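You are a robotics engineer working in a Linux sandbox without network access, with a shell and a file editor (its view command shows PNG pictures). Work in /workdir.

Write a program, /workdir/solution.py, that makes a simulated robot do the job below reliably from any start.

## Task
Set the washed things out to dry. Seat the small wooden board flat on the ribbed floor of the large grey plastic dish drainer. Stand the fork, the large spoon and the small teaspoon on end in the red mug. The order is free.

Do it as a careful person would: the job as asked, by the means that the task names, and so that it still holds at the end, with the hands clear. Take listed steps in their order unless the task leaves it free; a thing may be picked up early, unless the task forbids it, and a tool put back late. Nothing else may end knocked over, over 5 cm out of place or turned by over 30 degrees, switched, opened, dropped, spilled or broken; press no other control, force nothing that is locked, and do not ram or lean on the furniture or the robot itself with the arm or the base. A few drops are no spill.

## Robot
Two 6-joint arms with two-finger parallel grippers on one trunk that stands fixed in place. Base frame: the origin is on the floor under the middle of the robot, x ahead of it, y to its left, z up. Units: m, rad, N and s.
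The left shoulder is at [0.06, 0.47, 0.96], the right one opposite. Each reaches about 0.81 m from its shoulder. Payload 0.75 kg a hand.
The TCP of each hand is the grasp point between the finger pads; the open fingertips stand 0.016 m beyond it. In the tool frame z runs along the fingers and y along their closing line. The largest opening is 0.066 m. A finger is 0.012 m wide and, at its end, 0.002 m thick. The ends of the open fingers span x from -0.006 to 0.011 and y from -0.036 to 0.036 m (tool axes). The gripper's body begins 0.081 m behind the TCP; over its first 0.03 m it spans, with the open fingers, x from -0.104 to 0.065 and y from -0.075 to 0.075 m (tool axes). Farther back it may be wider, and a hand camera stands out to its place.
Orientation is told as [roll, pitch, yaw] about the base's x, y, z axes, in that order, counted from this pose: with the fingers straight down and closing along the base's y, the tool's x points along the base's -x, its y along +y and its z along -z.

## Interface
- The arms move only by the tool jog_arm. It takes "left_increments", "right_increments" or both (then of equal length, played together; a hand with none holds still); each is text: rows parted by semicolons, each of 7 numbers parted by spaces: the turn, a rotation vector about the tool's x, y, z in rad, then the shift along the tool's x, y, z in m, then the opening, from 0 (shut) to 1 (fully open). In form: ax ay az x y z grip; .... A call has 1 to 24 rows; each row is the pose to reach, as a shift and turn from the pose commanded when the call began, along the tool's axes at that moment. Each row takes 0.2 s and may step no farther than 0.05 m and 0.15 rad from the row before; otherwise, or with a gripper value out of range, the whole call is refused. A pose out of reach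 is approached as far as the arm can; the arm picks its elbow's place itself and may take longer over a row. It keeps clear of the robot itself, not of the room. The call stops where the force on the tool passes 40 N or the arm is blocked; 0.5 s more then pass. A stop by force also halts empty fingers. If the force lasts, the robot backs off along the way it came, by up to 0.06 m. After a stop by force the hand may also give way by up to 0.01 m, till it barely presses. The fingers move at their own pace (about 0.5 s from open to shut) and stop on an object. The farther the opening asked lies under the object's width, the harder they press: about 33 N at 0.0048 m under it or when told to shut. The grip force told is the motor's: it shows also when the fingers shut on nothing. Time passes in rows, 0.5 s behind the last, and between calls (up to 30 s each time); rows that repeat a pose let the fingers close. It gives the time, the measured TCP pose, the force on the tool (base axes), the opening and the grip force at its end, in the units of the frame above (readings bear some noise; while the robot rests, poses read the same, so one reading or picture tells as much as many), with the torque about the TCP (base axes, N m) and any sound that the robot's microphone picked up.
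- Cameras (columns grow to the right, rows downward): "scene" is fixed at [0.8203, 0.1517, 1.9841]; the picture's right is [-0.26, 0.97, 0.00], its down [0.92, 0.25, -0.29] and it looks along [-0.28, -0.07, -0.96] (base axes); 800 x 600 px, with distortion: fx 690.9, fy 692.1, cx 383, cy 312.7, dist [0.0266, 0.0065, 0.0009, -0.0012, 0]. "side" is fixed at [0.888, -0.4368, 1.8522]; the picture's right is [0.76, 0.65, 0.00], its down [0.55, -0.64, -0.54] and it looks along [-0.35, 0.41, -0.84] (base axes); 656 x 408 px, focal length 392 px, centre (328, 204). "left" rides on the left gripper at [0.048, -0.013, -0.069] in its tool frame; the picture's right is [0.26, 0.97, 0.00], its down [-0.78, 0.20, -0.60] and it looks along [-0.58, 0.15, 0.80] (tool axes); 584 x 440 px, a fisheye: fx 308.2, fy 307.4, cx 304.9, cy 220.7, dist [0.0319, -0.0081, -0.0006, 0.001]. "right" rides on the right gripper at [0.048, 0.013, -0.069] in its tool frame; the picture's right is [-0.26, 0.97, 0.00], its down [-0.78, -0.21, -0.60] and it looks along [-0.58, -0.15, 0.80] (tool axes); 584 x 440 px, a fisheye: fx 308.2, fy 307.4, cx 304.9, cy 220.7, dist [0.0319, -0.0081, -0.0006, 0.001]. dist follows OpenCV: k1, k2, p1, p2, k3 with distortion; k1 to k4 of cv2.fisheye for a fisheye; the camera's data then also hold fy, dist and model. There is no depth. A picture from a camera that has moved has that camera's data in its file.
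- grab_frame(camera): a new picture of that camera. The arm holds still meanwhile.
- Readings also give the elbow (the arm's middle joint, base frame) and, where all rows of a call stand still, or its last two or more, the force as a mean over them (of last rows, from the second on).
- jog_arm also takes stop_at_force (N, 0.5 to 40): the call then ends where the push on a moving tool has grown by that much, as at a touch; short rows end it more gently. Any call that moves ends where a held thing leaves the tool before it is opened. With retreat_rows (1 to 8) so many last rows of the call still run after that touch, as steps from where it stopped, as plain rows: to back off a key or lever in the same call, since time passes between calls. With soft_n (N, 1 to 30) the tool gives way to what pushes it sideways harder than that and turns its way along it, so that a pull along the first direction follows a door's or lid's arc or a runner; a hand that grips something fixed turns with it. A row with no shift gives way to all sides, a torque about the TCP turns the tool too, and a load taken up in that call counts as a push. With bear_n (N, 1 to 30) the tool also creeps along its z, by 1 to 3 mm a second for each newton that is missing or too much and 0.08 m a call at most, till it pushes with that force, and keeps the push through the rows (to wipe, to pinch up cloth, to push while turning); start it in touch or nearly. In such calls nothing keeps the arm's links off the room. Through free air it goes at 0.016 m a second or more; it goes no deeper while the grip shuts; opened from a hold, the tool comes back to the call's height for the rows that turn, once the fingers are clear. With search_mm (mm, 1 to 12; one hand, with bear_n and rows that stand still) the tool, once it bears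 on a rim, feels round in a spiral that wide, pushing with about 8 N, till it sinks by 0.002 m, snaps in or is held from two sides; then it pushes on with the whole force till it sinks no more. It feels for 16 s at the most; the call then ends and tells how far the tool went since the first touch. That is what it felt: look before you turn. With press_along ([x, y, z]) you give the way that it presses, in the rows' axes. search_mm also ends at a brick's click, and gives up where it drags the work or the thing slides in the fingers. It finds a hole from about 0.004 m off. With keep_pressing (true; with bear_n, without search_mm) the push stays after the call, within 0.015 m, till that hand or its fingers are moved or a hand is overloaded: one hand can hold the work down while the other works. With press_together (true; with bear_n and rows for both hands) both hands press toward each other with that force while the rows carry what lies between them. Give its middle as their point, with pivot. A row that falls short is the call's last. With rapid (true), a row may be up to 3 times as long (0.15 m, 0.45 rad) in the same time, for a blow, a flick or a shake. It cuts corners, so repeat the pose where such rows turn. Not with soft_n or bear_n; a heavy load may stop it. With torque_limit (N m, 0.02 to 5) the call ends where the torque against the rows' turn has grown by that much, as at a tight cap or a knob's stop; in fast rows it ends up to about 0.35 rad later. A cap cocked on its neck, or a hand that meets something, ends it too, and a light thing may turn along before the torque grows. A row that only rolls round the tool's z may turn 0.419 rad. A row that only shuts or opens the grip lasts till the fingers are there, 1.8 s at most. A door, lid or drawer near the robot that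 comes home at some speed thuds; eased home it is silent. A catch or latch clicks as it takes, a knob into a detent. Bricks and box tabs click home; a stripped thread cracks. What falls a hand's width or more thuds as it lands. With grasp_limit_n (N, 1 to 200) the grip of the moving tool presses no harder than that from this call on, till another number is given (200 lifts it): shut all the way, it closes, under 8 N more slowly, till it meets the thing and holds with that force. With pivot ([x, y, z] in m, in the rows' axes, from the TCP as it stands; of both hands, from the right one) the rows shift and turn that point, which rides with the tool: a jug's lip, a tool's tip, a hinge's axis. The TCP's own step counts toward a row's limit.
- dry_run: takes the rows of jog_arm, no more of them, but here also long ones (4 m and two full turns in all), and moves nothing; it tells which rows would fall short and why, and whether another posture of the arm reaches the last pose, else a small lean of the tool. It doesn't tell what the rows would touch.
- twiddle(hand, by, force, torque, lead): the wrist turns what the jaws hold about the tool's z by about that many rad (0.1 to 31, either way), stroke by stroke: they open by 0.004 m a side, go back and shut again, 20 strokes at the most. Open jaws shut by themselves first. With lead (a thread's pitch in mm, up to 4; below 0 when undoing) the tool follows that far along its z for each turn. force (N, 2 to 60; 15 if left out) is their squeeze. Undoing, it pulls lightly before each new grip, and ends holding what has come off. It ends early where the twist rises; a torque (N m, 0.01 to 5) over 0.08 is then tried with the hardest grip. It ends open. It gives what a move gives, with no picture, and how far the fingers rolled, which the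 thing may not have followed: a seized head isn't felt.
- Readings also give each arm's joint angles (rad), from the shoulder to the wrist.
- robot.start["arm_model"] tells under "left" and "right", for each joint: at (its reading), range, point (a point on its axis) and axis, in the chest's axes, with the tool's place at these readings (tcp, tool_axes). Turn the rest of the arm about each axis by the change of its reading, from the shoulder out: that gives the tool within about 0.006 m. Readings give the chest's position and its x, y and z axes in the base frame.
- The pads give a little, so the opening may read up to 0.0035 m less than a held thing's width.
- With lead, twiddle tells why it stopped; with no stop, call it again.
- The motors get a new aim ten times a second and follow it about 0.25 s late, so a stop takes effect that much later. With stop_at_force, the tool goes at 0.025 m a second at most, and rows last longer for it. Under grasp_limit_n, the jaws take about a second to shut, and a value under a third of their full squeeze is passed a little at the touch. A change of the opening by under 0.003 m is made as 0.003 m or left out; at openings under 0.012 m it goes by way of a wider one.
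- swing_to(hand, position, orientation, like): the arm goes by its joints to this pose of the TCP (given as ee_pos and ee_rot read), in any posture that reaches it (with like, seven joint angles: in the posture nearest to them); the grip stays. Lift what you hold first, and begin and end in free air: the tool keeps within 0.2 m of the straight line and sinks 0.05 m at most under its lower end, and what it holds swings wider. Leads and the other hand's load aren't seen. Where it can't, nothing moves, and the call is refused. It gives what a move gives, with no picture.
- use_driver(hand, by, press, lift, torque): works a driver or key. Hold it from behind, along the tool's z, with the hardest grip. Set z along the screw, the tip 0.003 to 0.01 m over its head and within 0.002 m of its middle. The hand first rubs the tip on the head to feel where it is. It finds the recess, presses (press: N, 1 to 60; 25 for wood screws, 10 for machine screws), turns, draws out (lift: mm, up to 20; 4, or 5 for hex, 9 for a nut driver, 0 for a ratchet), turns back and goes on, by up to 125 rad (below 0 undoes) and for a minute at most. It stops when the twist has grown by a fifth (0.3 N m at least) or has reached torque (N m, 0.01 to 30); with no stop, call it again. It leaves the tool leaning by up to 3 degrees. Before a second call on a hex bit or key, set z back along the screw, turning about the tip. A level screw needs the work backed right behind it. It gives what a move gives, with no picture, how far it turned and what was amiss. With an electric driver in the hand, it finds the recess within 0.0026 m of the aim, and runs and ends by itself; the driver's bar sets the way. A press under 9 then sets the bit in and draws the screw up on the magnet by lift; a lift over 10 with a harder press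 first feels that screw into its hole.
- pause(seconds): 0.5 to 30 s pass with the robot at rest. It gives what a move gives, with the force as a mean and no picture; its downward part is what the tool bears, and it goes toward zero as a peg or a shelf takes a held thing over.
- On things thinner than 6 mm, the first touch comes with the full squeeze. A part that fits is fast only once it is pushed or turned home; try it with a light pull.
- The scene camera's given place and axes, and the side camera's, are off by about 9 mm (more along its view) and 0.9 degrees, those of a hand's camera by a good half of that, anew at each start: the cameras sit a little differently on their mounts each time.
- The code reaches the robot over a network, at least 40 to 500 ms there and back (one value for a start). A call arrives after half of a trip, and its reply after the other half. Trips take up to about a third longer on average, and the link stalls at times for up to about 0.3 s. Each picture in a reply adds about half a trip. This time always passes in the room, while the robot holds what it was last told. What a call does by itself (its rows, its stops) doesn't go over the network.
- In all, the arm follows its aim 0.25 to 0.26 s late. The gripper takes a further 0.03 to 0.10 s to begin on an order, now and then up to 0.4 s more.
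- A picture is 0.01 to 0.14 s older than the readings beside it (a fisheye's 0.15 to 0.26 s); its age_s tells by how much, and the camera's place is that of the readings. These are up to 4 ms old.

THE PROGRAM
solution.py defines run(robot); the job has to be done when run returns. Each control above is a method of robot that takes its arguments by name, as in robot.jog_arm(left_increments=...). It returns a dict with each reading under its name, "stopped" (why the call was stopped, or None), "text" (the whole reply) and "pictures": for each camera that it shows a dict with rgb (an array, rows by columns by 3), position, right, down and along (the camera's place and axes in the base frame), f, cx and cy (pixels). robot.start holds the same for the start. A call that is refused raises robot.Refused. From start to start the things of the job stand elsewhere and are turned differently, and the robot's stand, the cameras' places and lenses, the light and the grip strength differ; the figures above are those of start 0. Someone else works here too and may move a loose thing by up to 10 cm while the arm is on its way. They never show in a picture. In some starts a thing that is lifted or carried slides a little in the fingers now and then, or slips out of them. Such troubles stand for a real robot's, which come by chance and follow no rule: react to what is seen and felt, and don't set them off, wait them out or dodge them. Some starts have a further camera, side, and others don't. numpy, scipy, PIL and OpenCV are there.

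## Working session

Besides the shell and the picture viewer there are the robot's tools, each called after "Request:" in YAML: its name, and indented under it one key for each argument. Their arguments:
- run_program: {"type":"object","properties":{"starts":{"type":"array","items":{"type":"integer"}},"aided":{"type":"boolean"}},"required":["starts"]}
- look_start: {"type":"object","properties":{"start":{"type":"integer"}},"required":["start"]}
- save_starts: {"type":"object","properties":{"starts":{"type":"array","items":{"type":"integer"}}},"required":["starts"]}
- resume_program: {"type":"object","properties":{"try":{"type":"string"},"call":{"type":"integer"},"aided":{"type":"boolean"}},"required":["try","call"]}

Start 0 reads:
t: 0.0
left_ee_pos: [0.397, 0.4707, 1.136]
left_ee_rot: [0.0, 0.011, -0.002]
left_contact_force: [0.5, 0.8, 0.5]
left_ft_torque: [0.0, 0.03, 0.01]
left_width: 0.0659
left_gripper_force: 0.1
left_joint angles: [-0.002, -0.037, 0.0, 1.36, 0.0, 1.831, -0.005]
left_elbow: [0.108, 0.4699, 1.2619]
right_ee_pos: [0.3067, -0.1782, 1.1405]
right_ee_rot: [-0.009, 0.005, 0.0]
right_contact_force: [-0.2, -0.9, 0.1]
right_ft_torque: [-0.06, 0.02, 0.03]
right_width: 0.0659
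right_gripper_force: 0.1
right_joint angles: [0.871, 0.131, 0.0, 1.133, -0.002, 1.888, 0.869]
right_elbow: [0.1231, -0.3951, 1.25]
chest position: [-0.0001, 0.0001, 0.9599]
chest axes: [[1.0, -0.0002, 0.0], [0.0002, 1.0, 0.0], [0.0, 0.0, 1.0]]
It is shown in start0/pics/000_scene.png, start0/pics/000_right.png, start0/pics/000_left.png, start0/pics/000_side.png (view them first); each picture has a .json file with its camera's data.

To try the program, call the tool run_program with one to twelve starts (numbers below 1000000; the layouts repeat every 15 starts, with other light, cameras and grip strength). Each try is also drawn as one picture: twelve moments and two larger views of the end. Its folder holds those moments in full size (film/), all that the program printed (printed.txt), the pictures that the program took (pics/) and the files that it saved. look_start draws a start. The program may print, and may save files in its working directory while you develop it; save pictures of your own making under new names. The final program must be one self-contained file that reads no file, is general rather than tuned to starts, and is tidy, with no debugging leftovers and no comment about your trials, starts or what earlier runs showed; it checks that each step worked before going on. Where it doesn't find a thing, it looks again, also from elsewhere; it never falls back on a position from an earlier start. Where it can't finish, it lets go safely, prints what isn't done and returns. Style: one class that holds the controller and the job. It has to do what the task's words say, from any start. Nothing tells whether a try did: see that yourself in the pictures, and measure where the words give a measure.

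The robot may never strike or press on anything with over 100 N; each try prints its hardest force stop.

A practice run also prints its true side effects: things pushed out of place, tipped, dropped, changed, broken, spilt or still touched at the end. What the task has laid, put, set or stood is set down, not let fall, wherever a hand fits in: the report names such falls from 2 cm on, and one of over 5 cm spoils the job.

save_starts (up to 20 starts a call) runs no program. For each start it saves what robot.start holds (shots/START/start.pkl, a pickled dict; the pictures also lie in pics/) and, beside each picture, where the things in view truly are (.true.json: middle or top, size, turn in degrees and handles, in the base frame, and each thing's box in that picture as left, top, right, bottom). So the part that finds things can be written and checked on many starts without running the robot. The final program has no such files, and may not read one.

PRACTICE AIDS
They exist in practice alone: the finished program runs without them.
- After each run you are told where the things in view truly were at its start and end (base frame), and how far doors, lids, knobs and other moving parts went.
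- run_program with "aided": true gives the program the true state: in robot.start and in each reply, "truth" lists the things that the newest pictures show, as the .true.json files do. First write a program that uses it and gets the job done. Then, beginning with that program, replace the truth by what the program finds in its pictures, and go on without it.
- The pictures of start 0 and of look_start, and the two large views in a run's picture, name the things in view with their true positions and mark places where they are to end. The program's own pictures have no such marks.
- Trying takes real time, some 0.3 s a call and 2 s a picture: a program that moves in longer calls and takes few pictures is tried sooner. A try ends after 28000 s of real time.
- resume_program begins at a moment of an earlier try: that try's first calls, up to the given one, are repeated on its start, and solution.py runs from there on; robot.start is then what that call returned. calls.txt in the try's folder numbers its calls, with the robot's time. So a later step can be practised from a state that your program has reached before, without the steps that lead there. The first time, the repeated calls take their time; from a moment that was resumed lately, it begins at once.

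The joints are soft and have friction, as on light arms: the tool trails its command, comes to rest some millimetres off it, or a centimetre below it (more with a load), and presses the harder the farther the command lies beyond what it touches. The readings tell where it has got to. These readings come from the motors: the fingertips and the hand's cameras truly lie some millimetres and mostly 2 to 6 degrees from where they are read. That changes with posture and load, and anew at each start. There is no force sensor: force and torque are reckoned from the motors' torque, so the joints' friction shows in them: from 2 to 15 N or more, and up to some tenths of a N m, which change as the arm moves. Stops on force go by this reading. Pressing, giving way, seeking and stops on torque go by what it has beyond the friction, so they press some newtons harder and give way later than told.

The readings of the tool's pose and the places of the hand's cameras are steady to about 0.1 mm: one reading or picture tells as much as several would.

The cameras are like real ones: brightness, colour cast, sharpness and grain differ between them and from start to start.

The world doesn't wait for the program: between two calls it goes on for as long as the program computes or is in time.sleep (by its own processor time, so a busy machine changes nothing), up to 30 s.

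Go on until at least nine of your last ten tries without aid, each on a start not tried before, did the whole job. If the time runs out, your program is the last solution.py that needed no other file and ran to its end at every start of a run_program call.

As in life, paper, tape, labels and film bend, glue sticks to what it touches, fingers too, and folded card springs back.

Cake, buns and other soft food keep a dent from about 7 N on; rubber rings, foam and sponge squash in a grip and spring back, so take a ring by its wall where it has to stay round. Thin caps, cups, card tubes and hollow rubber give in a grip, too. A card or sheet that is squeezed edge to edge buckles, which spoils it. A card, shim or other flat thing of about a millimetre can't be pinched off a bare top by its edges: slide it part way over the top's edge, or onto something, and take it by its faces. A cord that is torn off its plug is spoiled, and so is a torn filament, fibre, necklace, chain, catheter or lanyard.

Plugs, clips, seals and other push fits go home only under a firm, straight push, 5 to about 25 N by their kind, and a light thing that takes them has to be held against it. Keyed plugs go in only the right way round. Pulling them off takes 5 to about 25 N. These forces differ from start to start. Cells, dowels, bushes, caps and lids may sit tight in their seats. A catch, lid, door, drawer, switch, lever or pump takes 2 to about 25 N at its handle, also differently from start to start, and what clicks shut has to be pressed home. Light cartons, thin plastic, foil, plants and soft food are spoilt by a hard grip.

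```bash
cd /workdir; ls -laR . | head -50; cat start0/pics/*.json; nproc; free -g; python3 -V
```

```text
.:
total 16
drwxr-xr-x  4 agent agent 4096 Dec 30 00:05 .
drwxr-xr-x 22 root  root  4096 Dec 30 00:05 ..
drwxr-xr-x  2 agent agent 4096 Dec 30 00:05 pics
drwxr-xr-x  3 agent agent 4096 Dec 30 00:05 start0

./pics:
total 8
drwxr-xr-x 2 agent agent 4096 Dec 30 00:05 .
drwxr-xr-x 4 agent agent 4096 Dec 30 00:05 ..

./start0:
total 12
drwxr-xr-x 3 agent agent 4096 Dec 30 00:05 .
drwxr-xr-x 4 agent agent 4096 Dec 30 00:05 ..
drwxr-xr-x 2 agent agent 4096 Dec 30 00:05 pics

./start0/pics:
total 2016
drwxr-xr-x 2 agent agent   4096 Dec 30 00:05 .
drwxr-xr-x 3 agent agent   4096 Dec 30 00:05 ..
-rw-r--r-- 1 agent agent    273 Jan  1  1970 000_left.json
-rw-r--r-- 1 agent agent 394741 Jan  1  1970 000_left.png
-rw-r--r-- 1 agent agent    276 Jan  1  1970 000_right.json
-rw-r--r-- 1 agent agent 404725 Jan  1  1970 000_right.png
-rw-r--r-- 1 agent agent    275 Jan  1  1970 000_scene.json
-rw-r--r-- 1 agent agent 748327 Jan  1  1970 000_scene.png
-rw-r--r-- 1 agent agent    197 Jan  1  1970 000_side.json
-rw-r--r-- 1 agent agent 485755 Jan  1  1970 000_side.png
{"position": [0.3498, 0.4578, 1.2057], "right": [-0.2534, 0.9673, 0.0021], "down": [0.7816, 0.2035, 0.5896], "along": [0.5699, 0.151, -0.8077], "f": 308.2, "cx": 304.9, "cy": 220.7, "fy": 307.4, "dist": [0.0319, -0.0081, -0.0006, 0.001], "model": "fisheye", "age_s": 0.239}{"position": [0.2582, -0.1647, 1.2099], "right": [0.2565, 0.9665, -0.0095], "down": [0.7774, -0.2003, 0.5963], "along": [0.5744, -0.1603, -0.8027], "f": 308.2, "cx": 304.9, "cy": 220.7, "fy": 307.4, "dist": [0.0319, -0.0081, -0.0006, 0.001], "model": "fisheye", "age_s": 0.17}{"position": [0.8203, 0.1517, 1.9841], "right": [-0.2609, 0.9654, 0.0], "down":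 [0.9246, 0.2499, -0.2875], "along": [-0.2775, -0.075, -0.9578], "f": 690.9, "cx": 383.0, "cy": 312.7, "fy": 692.1, "dist": [0.0266, 0.0065, 0.0009, -0.0012, 0], "model": "radial", "age_s": 0.118}{"position": [0.888, -0.4368, 1.8522], "right": [0.7575, 0.6529, 0.0], "down": [0.5511, -0.6394, -0.5362], "along": [-0.3501, 0.4062, -0.8441], "f": 392.2, "cx": 328.0, "cy": 204.0, "age_s": 0.085}2
               total        used        free      shared  buff/cache   available
Mem:               3           0           3           0           0           3
Swap:              0           0           0
Python 3.13.15
```

View /workdir/start0/pics/000_scene.png

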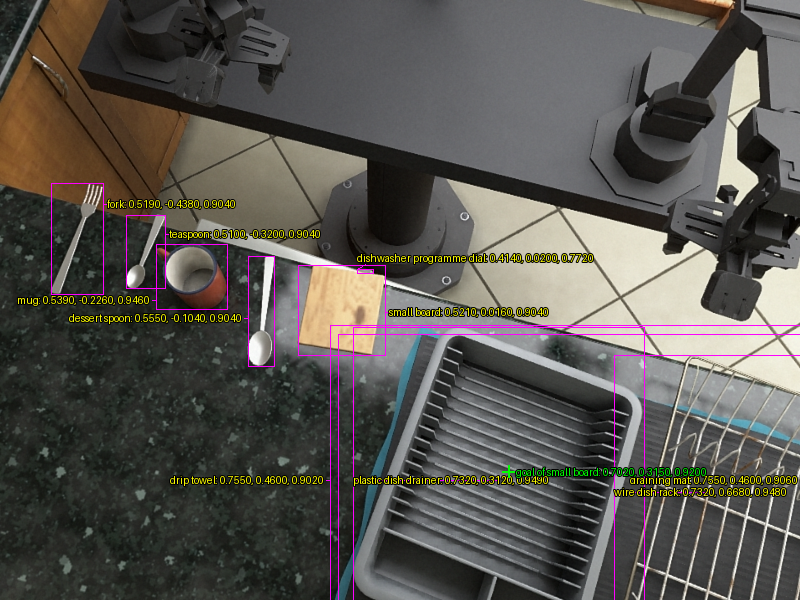

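View /workdir/start0/pics/000_right.png

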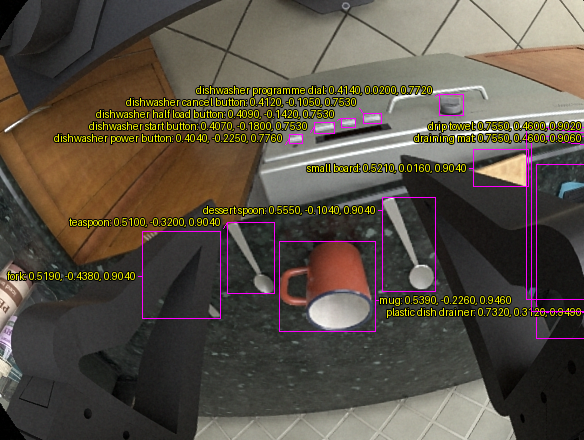

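View /workdir/start0/pics/000_left.png

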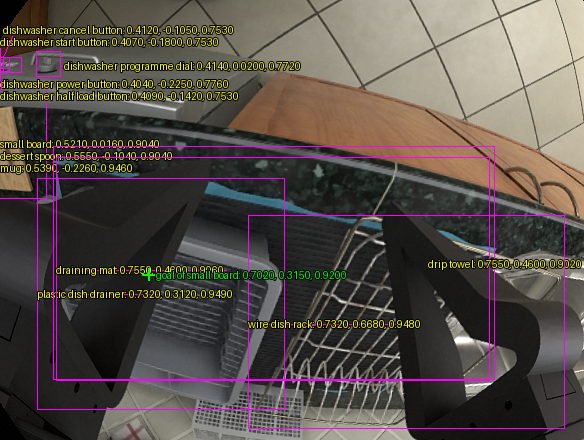

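View /workdir/start0/pics/000_side.png

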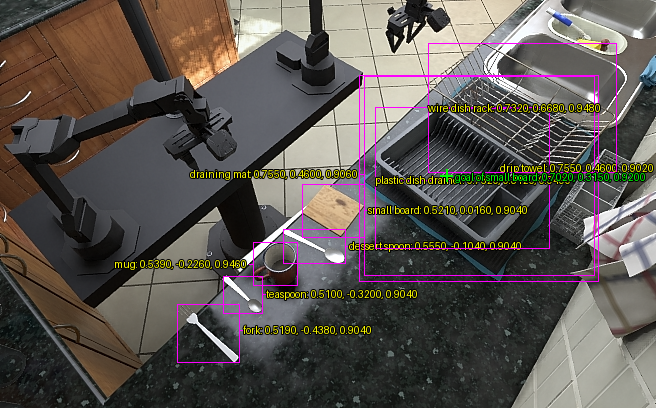

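Request:
save_starts:
  starts: [0,1,2,3,4,5,6,7,8,9,10,11,12,13,14]

```text
shots/0: start.pkl, pics/000_scene.true.json, pics/000_right.true.json, pics/000_left.true.json, pics/000_side.true.json
shots/1: start.pkl, pics/000_scene.true.json, pics/000_right.true.json, pics/000_left.true.json, pics/000_side.true.json
shots/2: start.pkl, pics/000_scene.true.json, pics/000_right.true.json, pics/000_left.true.json, pics/000_side.true.json
shots/3: start.pkl, pics/000_scene.true.json, pics/000_right.true.json, pics/000_left.true.json, pics/000_side.true.json
shots/4: start.pkl, pics/000_scene.true.json, pics/000_right.true.json, pics/000_left.true.json, pics/000_side.true.json
shots/5: start.pkl, pics/000_scene.true.json, pics/000_right.true.json, pics/000_left.true.json, pics/000_side.true.json
shots/6: start.pkl, pics/000_scene.true.json, pics/000_right.true.json, pics/000_left.true.json, pics/000_side.true.json
shots/7: start.pkl, pics/000_scene.true.json, pics/000_right.true.json, pics/000_left.true.json, pics/000_side.true.json
shots/8: start.pkl, pics/000_scene.true.json, pics/000_right.true.json, pics/000_left.true.json, pics/000_side.true.json
shots/9: start.pkl, pics/000_scene.true.json, pics/000_right.true.json, pics/000_left.true.json, pics/000_side.true.json
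shots/10: start.pkl, pics/000_scene.true.json, pics/000_right.true.json, pics/000_left.true.json, pics/000_side.true.json
shots/11: start.pkl, pics/000_scene.true.json, pics/000_right.true.json, pics/000_left.true.json, pics/000_side.true.json
shots/12: start.pkl, pics/000_scene.true.json, pics/000_right.true.json, pics/000_left.true.json, pics/000_side.true.json
shots/13: start.pkl, pics/000_scene.true.json, pics/000_right.true.json, pics/000_left.true.json, pics/000_side.true.json
shots/14: start.pkl, pics/000_scene.true.json, pics/000_right.true.json, pics/000_left.true.json, pics/000_side.true.json
```

```bash
cd /workdir; ls -R shots/0; cat shots/0/pics/000_scene.true.json; python3 -c "
import pickle,pprint
s=pickle.load(open('shots/0/start.pkl','rb'))
for k,v in s.items():
    if k=='pictures':
        for c,p in v.items(): print(c,{a:(b.shape if a=='rgb' else b) for a,b in p.items()})
    else: print(k); pprint.pprint(v,width=200)
"; pip list 2>/dev/null
```

```text
shots/0:
pics
start.pkl

shots/0/pics:
000_left.json
000_left.png
000_left.true.json
000_right.json
000_right.png
000_right.true.json
000_scene.json
000_scene.png
000_scene.true.json
000_side.json
000_side.png
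000_side.true.json
{"time_s": 0.0, "things": [{"name": "small board", "centre": [0.521, 0.016, 0.904], "size": [0.135, 0.12, 0.008], "yaw": 6.0, "tilt": 0, "foot_top_z": [0.9, 0.908], "box": [298, 265, 385, 355]}, {"name": "plastic dish drainer", "top": [0.702, 0.315, 0.92], "size": [0.2, 0.25], "yaw": -96.0}, {"name": "teaspoon", "centre": [0.51, -0.32, 0.904], "size": [0.028, 0.135, 0.008], "yaw": -90.0, "tilt": 0, "foot_top_z": [0.9, 0.908], "box": [126, 215, 165, 288]}, {"name": "fork", "centre": [0.519, -0.438, 0.904], "size": [0.024, 0.195, 0.008], "yaw": 92.0, "tilt": 0, "foot_top_z": [0.9, 0.908], "box": [51, 183, 103, 294]}, {"name": "dessert spoon", "centre": [0.555, -0.104, 0.904], "size": [0.038, 0.185, 0.008], "yaw": -78.0, "tilt": 0, "foot_top_z": [0.9, 0.908], "box": [248, 256, 274, 366]}, {"name": "mug", "centre": [0.539, -0.226, 0.946], "size": [0.115, 0.08, 0.092], "yaw": -109.0, "tilt": 0, "foot_top_z": [0.9, 0.992], "box": [156, 244, 227, 309]}, {"name": "dishwasher power button", "centre": [0.404, -0.225, 0.776], "handles": [[0.4, -0.225, 0.776]], "moves": "slides", "axis": [1.0, -0.07, 0.0], "now": -0.0, "shut_open": [0.0, 0.003]}, {"name": "dishwasher start button", "centre": [0.407, -0.18, 0.753], "handles": [[0.403, -0.18, 0.753]], "moves": "slides", "axis": [1.0, -0.07, 0.0], "now": -0.0, "shut_open": [0.0, 0.003]}, {"name": "dishwasher half load button", "centre": [0.409, -0.142, 0.753], "handles": [[0.406, -0.142, 0.753]], "moves": "slides", "axis": [1.0, -0.07, 0.0], "now": -0.0, "shut_open": [0.0, 0.003]}, {"name": "dishwasher cancel button", "centre": [0.412, -0.105, 0.753], "handles": [[0.409, -0.105, 0.753]], "moves": "slides", "axis": [1.0, -0.07, 0.0], "now": -0.0, "shut_open": [0.0, 0.003]}, {"name": "plastic dish drainer", "centre": [0.732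, 0.312, 0.949], "size": [0.298, 0.382, 0.082], "yaw": -96.0, "tilt": 0, "foot_top_z": [0.908, 0.99], "box": [353, 327, 644, 630]}, {"name": "draining mat", "centre": [0.755, 0.46, 0.906], "size": [0.63, 0.44, 0.004], "yaw": -92.0, "tilt": 0, "foot_top_z": [0.904, 0.908], "box": [338, 334, 806, 632]}, {"name": "drip towel", "centre": [0.755, 0.46, 0.902], "size": [0.65, 0.456, 0.004], "yaw": -92.0, "tilt": 0, "foot_top_z": [0.9, 0.904], "box": [330, 325, 806, 632]}, {"name": "wire dish rack", "centre": [0.732, 0.668, 0.948], "size": [0.32, 0.49, 0.082], "yaw": -96.0, "tilt": 0, "foot_top_z": [0.907, 0.989], "box": [614, 355, 806, 632]}, {"name": "dishwasher programme dial", "centre": [0.414, 0.02, 0.772], "handles": [[0.405, 0.021, 0.772]], "moves": "turns", "axis": [1.0, -0.07, 0.0], "pivot": [0.423, 0.019, 0.772], "now": -0.0, "shut_open": [0.0, 120.0], "box": [357, 269, 373, 273]}]}stopped
None
text
('t: 0.0\n'
 'left_ee_pos: [0.397, 0.4707, 1.136]\n'
 'left_ee_rot: [0.0, 0.011, -0.002]\n'
 'left_contact_force: [0.5, 0.8, 0.5]\n'
 'left_ft_torque: [0.0, 0.03, 0.01]\n'
 'left_width: 0.0659\n'
 'left_gripper_force: 0.1\n'
 'left_joint angles: [-0.002, -0.037, 0.0, 1.36, 0.0, 1.831, -0.005]\n'
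 'left_elbow: [0.108, 0.4699, 1.2619]\n'
 'right_ee_pos: [0.3067, -0.1782, 1.1405]\n'
 'right_ee_rot: [-0.009, 0.005, 0.0]\n'
 'right_contact_force: [-0.2, -0.9, 0.1]\n'
 'right_ft_torque: [-0.06, 0.02, 0.03]\n'
 'right_width: 0.0659\n'
 'right_gripper_force: 0.1\n'
 'right_joint angles: [0.871, 0.131, 0.0, 1.133, -0.002, 1.888, 0.869]\n'
 'right_elbow: [0.1231, -0.3951, 1.25]\n'
 'chest position: [-0.0001, 0.0001, 0.9599]\n'
 'chest axes: [[1.0, -0.0002, 0.0], [0.0002, 1.0, 0.0], [0.0, 0.0, 1.0]]')
t
0.0
left_ee_pos
[0.397, 0.4707, 1.136]
left_ee_rot
[0.0, 0.011, -0.002]
left_contact_force
[0.5, 0.8, 0.5]
left_ft_torque
[0.0, 0.03, 0.01]
left_width
0.0659
left_gripper_force
0.1
left_joint angles
[-0.002, -0.037, 0.0, 1.36, 0.0, 1.831, -0.005]
left_elbow
[0.108, 0.4699, 1.2619]
right_ee_pos
[0.3067, -0.1782, 1.1405]
right_ee_rot
[-0.009, 0.005, 0.0]
right_contact_force
[-0.2, -0.9, 0.1]
right_ft_torque
[-0.06, 0.02, 0.03]
right_width
0.0659
right_gripper_force
0.1
right_joint angles
[0.871, 0.131, 0.0, 1.133, -0.002, 1.888, 0.869]
right_elbow
[0.1231, -0.3951, 1.25]
chest position
[-0.0001, 0.0001, 0.9599]
chest axes
[[1.0, -0.0002, 0.0], [0.0002, 1.0, 0.0], [0.0, 0.0, 1.0]]
scene {'position': array([0.8203, 0.1517, 1.9841]), 'right': array([-0.2609,  0.9654,  0.    ]), 'down': array([ 0.9246,  0.2499, -0.2875]), 'along': array([-0.2775, -0.075 , -0.9578]), 'f': 690.9, 'cx': 383.0, 'cy': 312.7, 'fy': 692.1, 'dist': array([ 0.0266,  0.0065,  0.0009, -0.0012,  0.    ]), 'model': 'radial', 'age_s': 0.118, 'rgb': (600, 800, 3)}
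right {'position': array([ 0.2582, -0.1647,  1.2099]), 'right': array([ 0.2565,  0.9665, -0.0095]), 'down': array([ 0.7774, -0.2003,  0.5963]), 'along': array([ 0.5744, -0.1603, -0.8027]), 'f': 308.2, 'cx': 304.9, 'cy': 220.7, 'fy': 307.4, 'dist': array([ 0.0319, -0.0081, -0.0006,  0.001 ]), 'model': 'fisheye', 'age_s': 0.17, 'rgb': (440, 584, 3)}
left {'position': array([0.3498, 0.4578, 1.2057]), 'right': array([-0.2534,  0.9673,  0.0021]), 'down': array([0.7816, 0.2035, 0.5896]), 'along': array([ 0.5699,  0.151 , -0.8077]), 'f': 308.2, 'cx': 304.9, 'cy': 220.7, 'fy': 307.4, 'dist': array([ 0.0319, -0.0081, -0.0006,  0.001 ]), 'model': 'fisheye', 'age_s': 0.239, 'rgb': (440, 584, 3)}
side {'position': array([ 0.888 , -0.4368,  1.8522]), 'right': array([0.7575, 0.6529, 0.    ]), 'down': array([ 0.5511, -0.6394, -0.5362]), 'along': array([-0.3501,  0.4062, -0.8441]), 'f': 392.2, 'cx': 328.0, 'cy': 204.0, 'age_s': 0.085, 'rgb': (408, 656, 3)}
arm_model
{'left': {'at': [-0.00209, -0.037, 0.0, 1.35909, -0.00017, 1.83102, -0.00506],
          'axis': [[0.0, 0.0, -1.0], [-0.0021, 1.0, 0.0], [0.0, 0.0, 0.0], [-0.0021, 1.0, 0.0], [-0.9692, -0.0021, -0.2462], [-0.0022, 1.0, 0.0002], [0.0115, -0.0002, 0.9999]],
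          'point': [[0.06, 0.47, -0.048], [0.06, 0.47, 0.0], [0.06, 0.47, 0.0], [0.1084, 0.4701, 0.302], [0.3022, 0.4705, 0.3512], [0.3992, 0.4707, 0.3759], [0.3979, 0.4707, 0.2711]],
          'range': [[-3.05433, 3.05433], [-1.81514, 1.22173], [0.0, 0.0], [0.03491, 3.10669], [-3.05433, 3.05433], [-1.8326, 2.19911], [-3.05433, 3.05433]],
          'slides': [False, False, False, False, False, False, False],
          'tcp': [0.3969, 0.4708, 0.1761],
          'tool_axes': [[-0.9999, 0.002, 0.0107], [0.002, 1.0, 0.0001], [-0.0107, 0.0002, -0.9999]]},
 'right': {'at': [0.87022, 0.1309, 0.0, 1.13254, -0.0014, 1.8881, 0.86882],
           'axis': [[0.0, 0.0, 1.0], [-0.7645, 0.6446, 0.0], [0.0, 0.0, 0.0], [-0.7645, 0.6446, 0.0], [0.6145, 0.7287, 0.3024], [-0.7642, 0.645, -0.0014], [-0.0054, -0.0086, -0.9999]],
           'point': [[0.06, -0.47, -0.0481], [0.06, -0.47, 0.0], [0.06, -0.47, 0.0], [0.1233, -0.3949, 0.2897], [0.2462, -0.2492, 0.3501], [0.3077, -0.1763, 0.3804], [0.3071, -0.1772, 0.2756]],
           'range': [[-3.05433, 3.05433], [-1.81514, 1.22173], [0.0, 0.0], [0.03491, 3.10669], [-3.05433, 3.05433], [-1.8326, 2.19911], [-3.05433, 3.05433]],
           'slides': [False, False, False, False, False, False, False],
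           'tcp': [0.3067, -0.178, 0.1806],
           'tool_axes': [[-1.0, -0.0002, 0.0046], [-0.0002, 1.0, -0.0086], [-0.0046, -0.0086, -1.0]]}}
```

```bash
cd /workdir; cat > tools_m.py <<'E'
import pickle, json, numpy as np, cv2
from PIL import Image
def sheet(ims, cols, path, scale=1.0):
    ims=[cv2.resize(i,None,fx=scale,fy=scale,interpolation=cv2.INTER_AREA if scale<1 else cv2.INTER_CUBIC) if scale!=1 else i for i in ims]
    h=max(i.shape[0] for i in ims); w=max(i.shape[1] for i in ims)
    rows=(len(ims)+cols-1)//cols
    out=np.zeros((rows*h,cols*w,3),np.uint8)
    for k,i in enumerate(ims):
        out[(k//cols)*h:(k//cols)*h+i.shape[0],(k%cols)*w:(k%cols)*w+i.shape[1]]=i
    Image.fromarray(out).save(path)
E
python3 -c "
from tools_m import *
ims=[]
for s in range(15):
    st=pickle.load(open(f'shots/{s}/start.pkl','rb'))
    ims.append(st['pictures']['scene']['rgb'])
    T={}
    for c in st['pictures']:
        for t in json.load(open(f'shots/{s}/pics/000_{c}.true.json'))['things']:
            T[t['name']+('_top' if 'top' in t else '')]=t
    p=st['pictures']['scene']
    print(s,list(st['pictures']),p['position'],p['along'],p['f'],p['rgb'].shape,st['left_ee_pos'],st['right_ee_pos'],st['chest position'])
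    for n in ['small board','fork','teaspoon','dessert spoon','mug','plastic dish drainer','plastic dish drainer_top']:
        t=T.get(n)
        print('   ',n,t and (t.get('centre',t.get('top')),t['size'],t['yaw']))
    print('   ',[n for n in T if not n.startswith('dishw')])
sheet(ims[:6],3,'/tmp/a.png',0.8)
sheet(ims[6:12],3,'/tmp/b.png',0.8)
sheet(ims[12:],3,'/tmp/c.png',0.8)
"; python3 -c "import cv2,scipy,numpy;print(cv2.__version__,scipy.__version__,numpy.__version__)"; python3 -c "import mujoco"; python3 -c "import matplotlib"; python3 -c "import sklearn"; python3 -c "import torch"; which gcc g++ cc
```

```text
0 ['scene', 'right', 'left', 'side'] [0.8203 0.1517 1.9841] [-0.2775 -0.075  -0.9578] 690.9 (600, 800, 3) [0.397, 0.4707, 1.136] [0.3067, -0.1782, 1.1405] [-0.0001, 0.0001, 0.9599]
    small board ([0.521, 0.016, 0.904], [0.135, 0.12, 0.008], 6.0)
    fork ([0.519, -0.438, 0.904], [0.024, 0.195, 0.008], 92.0)
    teaspoon ([0.51, -0.32, 0.904], [0.028, 0.135, 0.008], -90.0)
    dessert spoon ([0.555, -0.104, 0.904], [0.038, 0.185, 0.008], -78.0)
    mug ([0.539, -0.226, 0.946], [0.115, 0.08, 0.092], -109.0)
    plastic dish drainer ([0.732, 0.312, 0.949], [0.298, 0.382, 0.082], -96.0)
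    plastic dish drainer_top ([0.702, 0.315, 0.92], [0.2, 0.25], -96.0)
    ['small board', 'plastic dish drainer_top', 'teaspoon', 'fork', 'dessert spoon', 'mug', 'plastic dish drainer', 'draining mat', 'drip towel', 'wire dish rack']
1 ['scene', 'right', 'left', 'side'] [0.1705 0.7486 1.8033] [ 0.2899 -0.5424 -0.7885] 556.7 (600, 800, 3) [0.3721, 0.6623, 1.1262] [0.3106, -0.1709, 1.1405] [0.0001, 0.0, 0.96]
    small board ([0.538, 0.039, 0.904], [0.135, 0.12, 0.008], 160.0)
    fork ([0.544, -0.424, 0.904], [0.024, 0.195, 0.008], -118.0)
    teaspoon ([0.561, -0.303, 0.904], [0.028, 0.135, 0.008], 76.0)
    dessert spoon ([0.52, -0.1, 0.904], [0.038, 0.185, 0.008], -90.0)
    mug ([0.505, -0.196, 0.946], [0.115, 0.08, 0.092], -167.0)
    plastic dish drainer None
    plastic dish drainer_top ([0.702, 0.315, 0.92], [0.2, 0.25], -96.0)
    ['small board', 'plastic dish drainer_top', 'teaspoon', 'fork', 'dessert spoon', 'mug', 'wire dish rack']
2 ['scene', 'right', 'left', 'side'] [0.3931 0.1073 2.0225] [ 0.166  -0.0613 -0.9842] 710.5 (600, 800, 3) [0.283, 0.0671, 1.1387] [0.2955, -0.1956, 1.1411] [0.0002, -0.0, 0.9601]
    small board ([0.524, 0.042, 0.904], [0.135, 0.12, 0.008], -30.0)
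    fork ([0.524, -0.45, 0.904], [0.024, 0.195, 0.008], 143.0)
    teaspoon ([0.613, -0.311, 0.904], [0.028, 0.135, 0.008], 110.0)
    dessert spoon ([0.639, -0.102, 0.904], [0.038, 0.185, 0.008], 101.0)
    mug ([0.527, -0.21, 0.946], [0.115, 0.08, 0.092], 0.0)
    plastic dish drainer None
    plastic dish drainer_top ([0.702, 0.315, 0.92], [0.2, 0.25], -96.0)
    ['small board', 'plastic dish drainer_top', 'teaspoon', 'mug_top', 'fork', 'dessert spoon', 'mug']
3 ['scene', 'right', 'left', 'side'] [ 0.7664 -0.3322  2.0232] [-0.1858  0.3055 -0.9339] 479.0 (600, 800, 3) [0.3, 0.4703, 1.1584] [0.3075, -0.1768, 1.1411] [0.0, -0.0001, 0.96]
    small board ([0.557, 0.042, 0.904], [0.135, 0.12, 0.008], 71.0)
    fork ([0.565, -0.463, 0.904], [0.024, 0.195, 0.008], -137.0)
    teaspoon ([0.618, -0.287, 0.904], [0.028, 0.135, 0.008], -94.0)
    dessert spoon ([0.538, -0.091, 0.904], [0.038, 0.185, 0.008], -82.0)
    mug ([0.506, -0.182, 0.946], [0.115, 0.08, 0.092], 5.0)
    plastic dish drainer None
    plastic dish drainer_top ([0.702, 0.315, 0.92], [0.2, 0.25], -96.0)
    ['small board', 'plastic dish drainer_top', 'teaspoon', 'mug_top', 'fork', 'dessert spoon', 'mug']
4 ['scene', 'right', 'left', 'side'] [ 0.8025 -0.2233  2.0358] [-0.2411  0.2408 -0.9401] 532.2 (600, 800, 3) [0.3003, 0.4702, 1.1612] [0.2862, -0.2094, 1.1656] [-0.0001, -0.0001, 0.9597]
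    small board ([0.562, 0.092, 0.904], [0.135, 0.12, 0.008], 102.0)
    fork ([0.538, -0.482, 0.904], [0.024, 0.195, 0.008], 103.0)
    teaspoon ([0.529, -0.293, 0.904], [0.028, 0.135, 0.008], -104.0)
    dessert spoon ([0.56, -0.055, 0.904], [0.038, 0.185, 0.008], 104.0)
    mug ([0.586, -0.172, 0.946], [0.115, 0.08, 0.092], 98.0)
    plastic dish drainer None
    plastic dish drainer_top ([0.702, 0.365, 0.92], [0.2, 0.25], -96.0)
    ['small board', 'plastic dish drainer_top', 'teaspoon', 'mug_top', 'fork', 'dessert spoon', 'mug']
5 ['scene', 'right', 'left', 'side'] [ 0.9154 -0.0687  2.0129] [-0.3456  0.0333 -0.9378] 680.0 (600, 800, 3) [0.397, 0.4691, 1.136] [0.271, -0.2283, 1.1413] [-0.0001, -0.0, 0.9601]
    small board ([0.577, -0.07, 0.904], [0.135, 0.12, 0.008], 176.0)
    fork ([0.648, -0.433, 0.904], [0.024, 0.195, 0.008], 159.0)
    teaspoon ([0.517, -0.462, 0.904], [0.028, 0.135, 0.008], 60.0)
    dessert spoon ([0.594, -0.182, 0.904], [0.038, 0.185, 0.008], 95.0)
    mug ([0.511, -0.318, 0.946], [0.115, 0.08, 0.092], -28.0)
    plastic dish drainer None
    plastic dish drainer_top ([0.702, 0.215, 0.92], [0.2, 0.25], -96.0)
    ['small board', 'plastic dish drainer_top', 'teaspoon', 'mug_top', 'fork', 'dessert spoon', 'mug', 'wire dish rack', 'draining mat', 'drip towel']
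6 ['scene', 'right', 'left', 'side'] [0.4543 0.3423 1.9853] [ 0.121  -0.3153 -0.9413] 625.7 (600, 800, 3) [0.3972, 0.4705, 1.1366] [0.3029, -0.1839, 1.1412] [-0.0001, -0.0002, 0.96]
    small board ([0.52, 0.008, 0.904], [0.135, 0.12, 0.008], 91.0)
    fork ([0.535, -0.445, 0.904], [0.024, 0.195, 0.008], 49.0)
    teaspoon ([0.602, -0.321, 0.904], [0.028, 0.135, 0.008], -96.0)
    dessert spoon ([0.52, -0.1, 0.904], [0.038, 0.185, 0.008], -90.0)
    mug ([0.607, -0.21, 0.946], [0.115, 0.08, 0.092], 164.0)
    plastic dish drainer ([0.732, 0.312, 0.949], [0.298, 0.382, 0.082], -96.0)
    plastic dish drainer_top ([0.702, 0.315, 0.92], [0.2, 0.25], -96.0)
    ['small board', 'plastic dish drainer_top', 'teaspoon', 'mug_top', 'fork', 'dessert spoon', 'mug', 'plastic dish drainer', 'draining mat', 'drip towel', 'wire dish rack']
7 ['scene', 'right', 'left', 'side'] [0.7179 0.3208 2.004 ] [-0.212  -0.2278 -0.9503] 674.8 (600, 800, 3) [0.397, 0.4698, 1.137] [0.2885, -0.2055, 1.1409] [-0.0, -0.0001, 0.9601]
    small board ([0.537, 0.062, 0.904], [0.135, 0.12, 0.008], 99.0)
    fork ([0.505, -0.495, 0.904], [0.024, 0.195, 0.008], 50.0)
    teaspoon ([0.618, -0.27, 0.904], [0.028, 0.135, 0.008], 75.0)
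    dessert spoon ([0.526, -0.06, 0.904], [0.038, 0.185, 0.008], -99.0)
    mug ([0.589, -0.163, 0.946], [0.115, 0.08, 0.092], 1.0)
    plastic dish drainer ([0.732, 0.362, 0.949], [0.298, 0.382, 0.082], -96.0)
    plastic dish drainer_top ([0.702, 0.365, 0.92], [0.2, 0.25], -96.0)
    ['small board', 'plastic dish drainer_top', 'teaspoon', 'mug_top', 'fork', 'dessert spoon', 'mug', 'plastic dish drainer', 'draining mat', 'drip towel']
8 ['scene', 'right', 'left', 'side'] [0.8964 0.0422 1.9669] [-0.3439  0.0031 -0.939 ] 719.8 (600, 800, 3) [0.2764, 0.09, 1.1394] [0.3039, -0.182, 1.1408] [-0.0001, -0.0, 0.9601]
    small board ([0.535, 0.094, 0.904], [0.135, 0.12, 0.008], 76.0)
    fork ([0.507, -0.382, 0.904], [0.024, 0.195, 0.008], -53.0)
    teaspoon ([0.532, -0.269, 0.904], [0.028, 0.135, 0.008], 79.0)
    dessert spoon ([0.52, -0.05, 0.904], [0.038, 0.185, 0.008], -90.0)
    mug ([0.61, -0.171, 0.946], [0.115, 0.08, 0.092], -7.0)
    plastic dish drainer None
    plastic dish drainer_top ([0.702, 0.365, 0.92], [0.2, 0.25], -96.0)
    ['small board', 'plastic dish drainer_top', 'teaspoon', 'mug_top', 'fork', 'dessert spoon', 'mug']
9 ['scene', 'right', 'left', 'side'] [ 0.746  -0.209   2.0474] [-0.1654  0.2184 -0.9617] 558.1 (600, 800, 3) [0.2779, 0.0855, 1.1397] [0.3093, -0.1729, 1.1407] [0.0001, -0.0, 0.9601]
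    small board ([0.515, 0.086, 0.904], [0.135, 0.12, 0.008], -6.0)
    fork ([0.493, -0.461, 0.904], [0.024, 0.195, 0.008], -18.0)
    teaspoon ([0.497, -0.246, 0.904], [0.028, 0.135, 0.008], -45.0)
    dessert spoon ([0.52, -0.05, 0.904], [0.038, 0.185, 0.008], -90.0)
    mug ([0.641, -0.156, 0.946], [0.115, 0.08, 0.092], 146.0)
    plastic dish drainer None
    plastic dish drainer_top ([0.702, 0.365, 0.92], [0.2, 0.25], -96.0)
    ['small board', 'plastic dish drainer_top', 'teaspoon', 'mug_top', 'fork', 'dessert spoon', 'mug']
10 ['scene', 'right', 'left', 'side'] [ 0.7941 -0.1152  2.0424] [-0.2656  0.1203 -0.9566] 737.1 (600, 800, 3) [0.3971, 0.4704, 1.1372] [0.3159, -0.2751, 1.1418] [0.0001, -0.0001, 0.9598]
    small board ([0.533, 0.031, 0.904], [0.135, 0.12, 0.008], 139.0)
    fork ([0.508, -0.479, 0.904], [0.024, 0.195, 0.008], 126.0)
    teaspoon ([0.626, -0.33, 0.904], [0.028, 0.135, 0.008], 178.0)
    dessert spoon ([0.52, -0.1, 0.904], [0.038, 0.185, 0.008], -90.0)
    mug ([0.597, -0.186, 0.946], [0.115, 0.08, 0.092], -16.0)
    plastic dish drainer ([0.732, 0.312, 0.949], [0.298, 0.382, 0.082], -96.0)
    plastic dish drainer_top ([0.702, 0.315, 0.92], [0.2, 0.25], -96.0)
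    ['small board', 'plastic dish drainer_top', 'teaspoon', 'mug_top', 'fork', 'dessert spoon', 'mug', 'plastic dish drainer', 'draining mat', 'drip towel', 'wire dish rack']
11 ['scene', 'right', 'left', 'side'] [0.8484 0.0625 2.0463] [-0.2943 -0.0561 -0.9541] 643.8 (600, 800, 3) [0.3971, 0.4695, 1.1359] [0.2893, -0.2037, 1.1411] [-0.0, 0.0, 0.96]
    small board ([0.525, 0.037, 0.904], [0.135, 0.12, 0.008], -150.0)
    fork ([0.528, -0.522, 0.904], [0.024, 0.195, 0.008], 50.0)
    teaspoon ([0.498, -0.33, 0.904], [0.028, 0.135, 0.008], -137.0)
    dessert spoon ([0.619, -0.163, 0.904], [0.038, 0.185, 0.008], -1.0)
    mug ([0.507, -0.134, 0.946], [0.115, 0.08, 0.092], 148.0)
    plastic dish drainer ([0.732, 0.312, 0.949], [0.298, 0.382, 0.082], -96.0)
    plastic dish drainer_top ([0.702, 0.315, 0.92], [0.2, 0.25], -96.0)
    ['small board', 'plastic dish drainer_top', 'teaspoon', 'mug_top', 'fork', 'dessert spoon', 'mug', 'plastic dish drainer', 'draining mat', 'drip towel', 'wire dish rack']
12 ['scene', 'right', 'left', 'side'] [0.2584 0.6685 1.9078] [ 0.2681 -0.5169 -0.813 ] 746.8 (600, 800, 3) [0.2813, 0.6237, 1.132] [0.3059, -0.179, 1.1401] [-0.0001, 0.0001, 0.9601]
    small board ([0.579, 0.076, 0.904], [0.135, 0.12, 0.008], -146.0)
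    fork ([0.552, -0.445, 0.904], [0.024, 0.195, 0.008], 110.0)
    teaspoon ([0.51, -0.27, 0.904], [0.028, 0.135, 0.008], -90.0)
    dessert spoon ([0.52, -0.05, 0.904], [0.038, 0.185, 0.008], -90.0)
    mug ([0.587, -0.159, 0.946], [0.115, 0.08, 0.092], -9.0)
    plastic dish drainer None
    plastic dish drainer_top ([0.702, 0.365, 0.92], [0.2, 0.25], -96.0)
    ['small board', 'plastic dish drainer_top', 'teaspoon', 'fork', 'dessert spoon', 'mug']
13 ['scene', 'right', 'left', 'side'] [0.2144 0.0533 2.0047] [ 0.361  -0.0484 -0.9313] 739.5 (600, 800, 3) [0.2802, 0.0755, 1.14] [0.283, -0.2127, 1.1662] [-0.0001, -0.0001, 0.9601]
    small board ([0.523, 0.025, 0.904], [0.135, 0.12, 0.008], 151.0)
    fork ([0.621, -0.491, 0.904], [0.024, 0.195, 0.008], 113.0)
    teaspoon ([0.611, -0.359, 0.904], [0.028, 0.135, 0.008], 43.0)
    dessert spoon ([0.589, -0.106, 0.904], [0.038, 0.185, 0.008], -99.0)
    mug ([0.573, -0.228, 0.946], [0.115, 0.08, 0.092], -171.0)
    plastic dish drainer None
    plastic dish drainer_top ([0.702, 0.315, 0.92], [0.2, 0.25], -96.0)
    ['small board', 'plastic dish drainer_top', 'teaspoon', 'fork', 'dessert spoon', 'mug']
14 ['scene', 'right', 'left', 'side'] [0.8876 0.0278 2.0212] [-0.293  -0.0122 -0.956 ] 684.4 (600, 800, 3) [0.3973, 0.4701, 1.138] [0.2911, -0.2027, 1.1408] [-0.0, -0.0, 0.9599]
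    small board ([0.575, 0.103, 0.904], [0.135, 0.12, 0.008], -4.0)
    fork ([0.566, -0.469, 0.904], [0.024, 0.195, 0.008], -65.0)
    teaspoon ([0.585, -0.332, 0.904], [0.028, 0.135, 0.008], -141.0)
    dessert spoon ([0.576, -0.036, 0.904], [0.038, 0.185, 0.008], 88.0)
    mug ([0.645, -0.177, 0.946], [0.115, 0.08, 0.092], 70.0)
    plastic dish drainer ([0.782, 0.362, 0.949], [0.298, 0.382, 0.082], -96.0)
    plastic dish drainer_top ([0.752, 0.365, 0.92], [0.2, 0.25], -96.0)
    ['small board', 'plastic dish drainer_top', 'teaspoon', 'mug_top', 'fork', 'dessert spoon', 'mug', 'plastic dish drainer']
4.12.0 1.16.1 2.3.5Traceback (most recent call last):
  File "<string>", line 1, in <module>
    import matplotlib
ModuleNotFoundError: No module named 'matplotlib'
Traceback (most recent call last):
  File "<string>", line 1, in <module>
    import sklearn
ModuleNotFoundError: No module named 'sklearn'
Traceback (most recent call last):
  File "<string>", line 1, in <module>
    import torch
ModuleNotFoundError: No module named 'torch'
which: no gcc in (/usr/local/sbin:/usr/local/bin:/usr/sbin:/usr/bin:/sbin:/bin)
which: no g++ in (/usr/local/sbin:/usr/local/bin:/usr/sbin:/usr/bin:/sbin:/bin)
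which: no cc in (/usr/local/sbin:/usr/local/bin:/usr/sbin:/usr/bin:/sbin:/bin)
```

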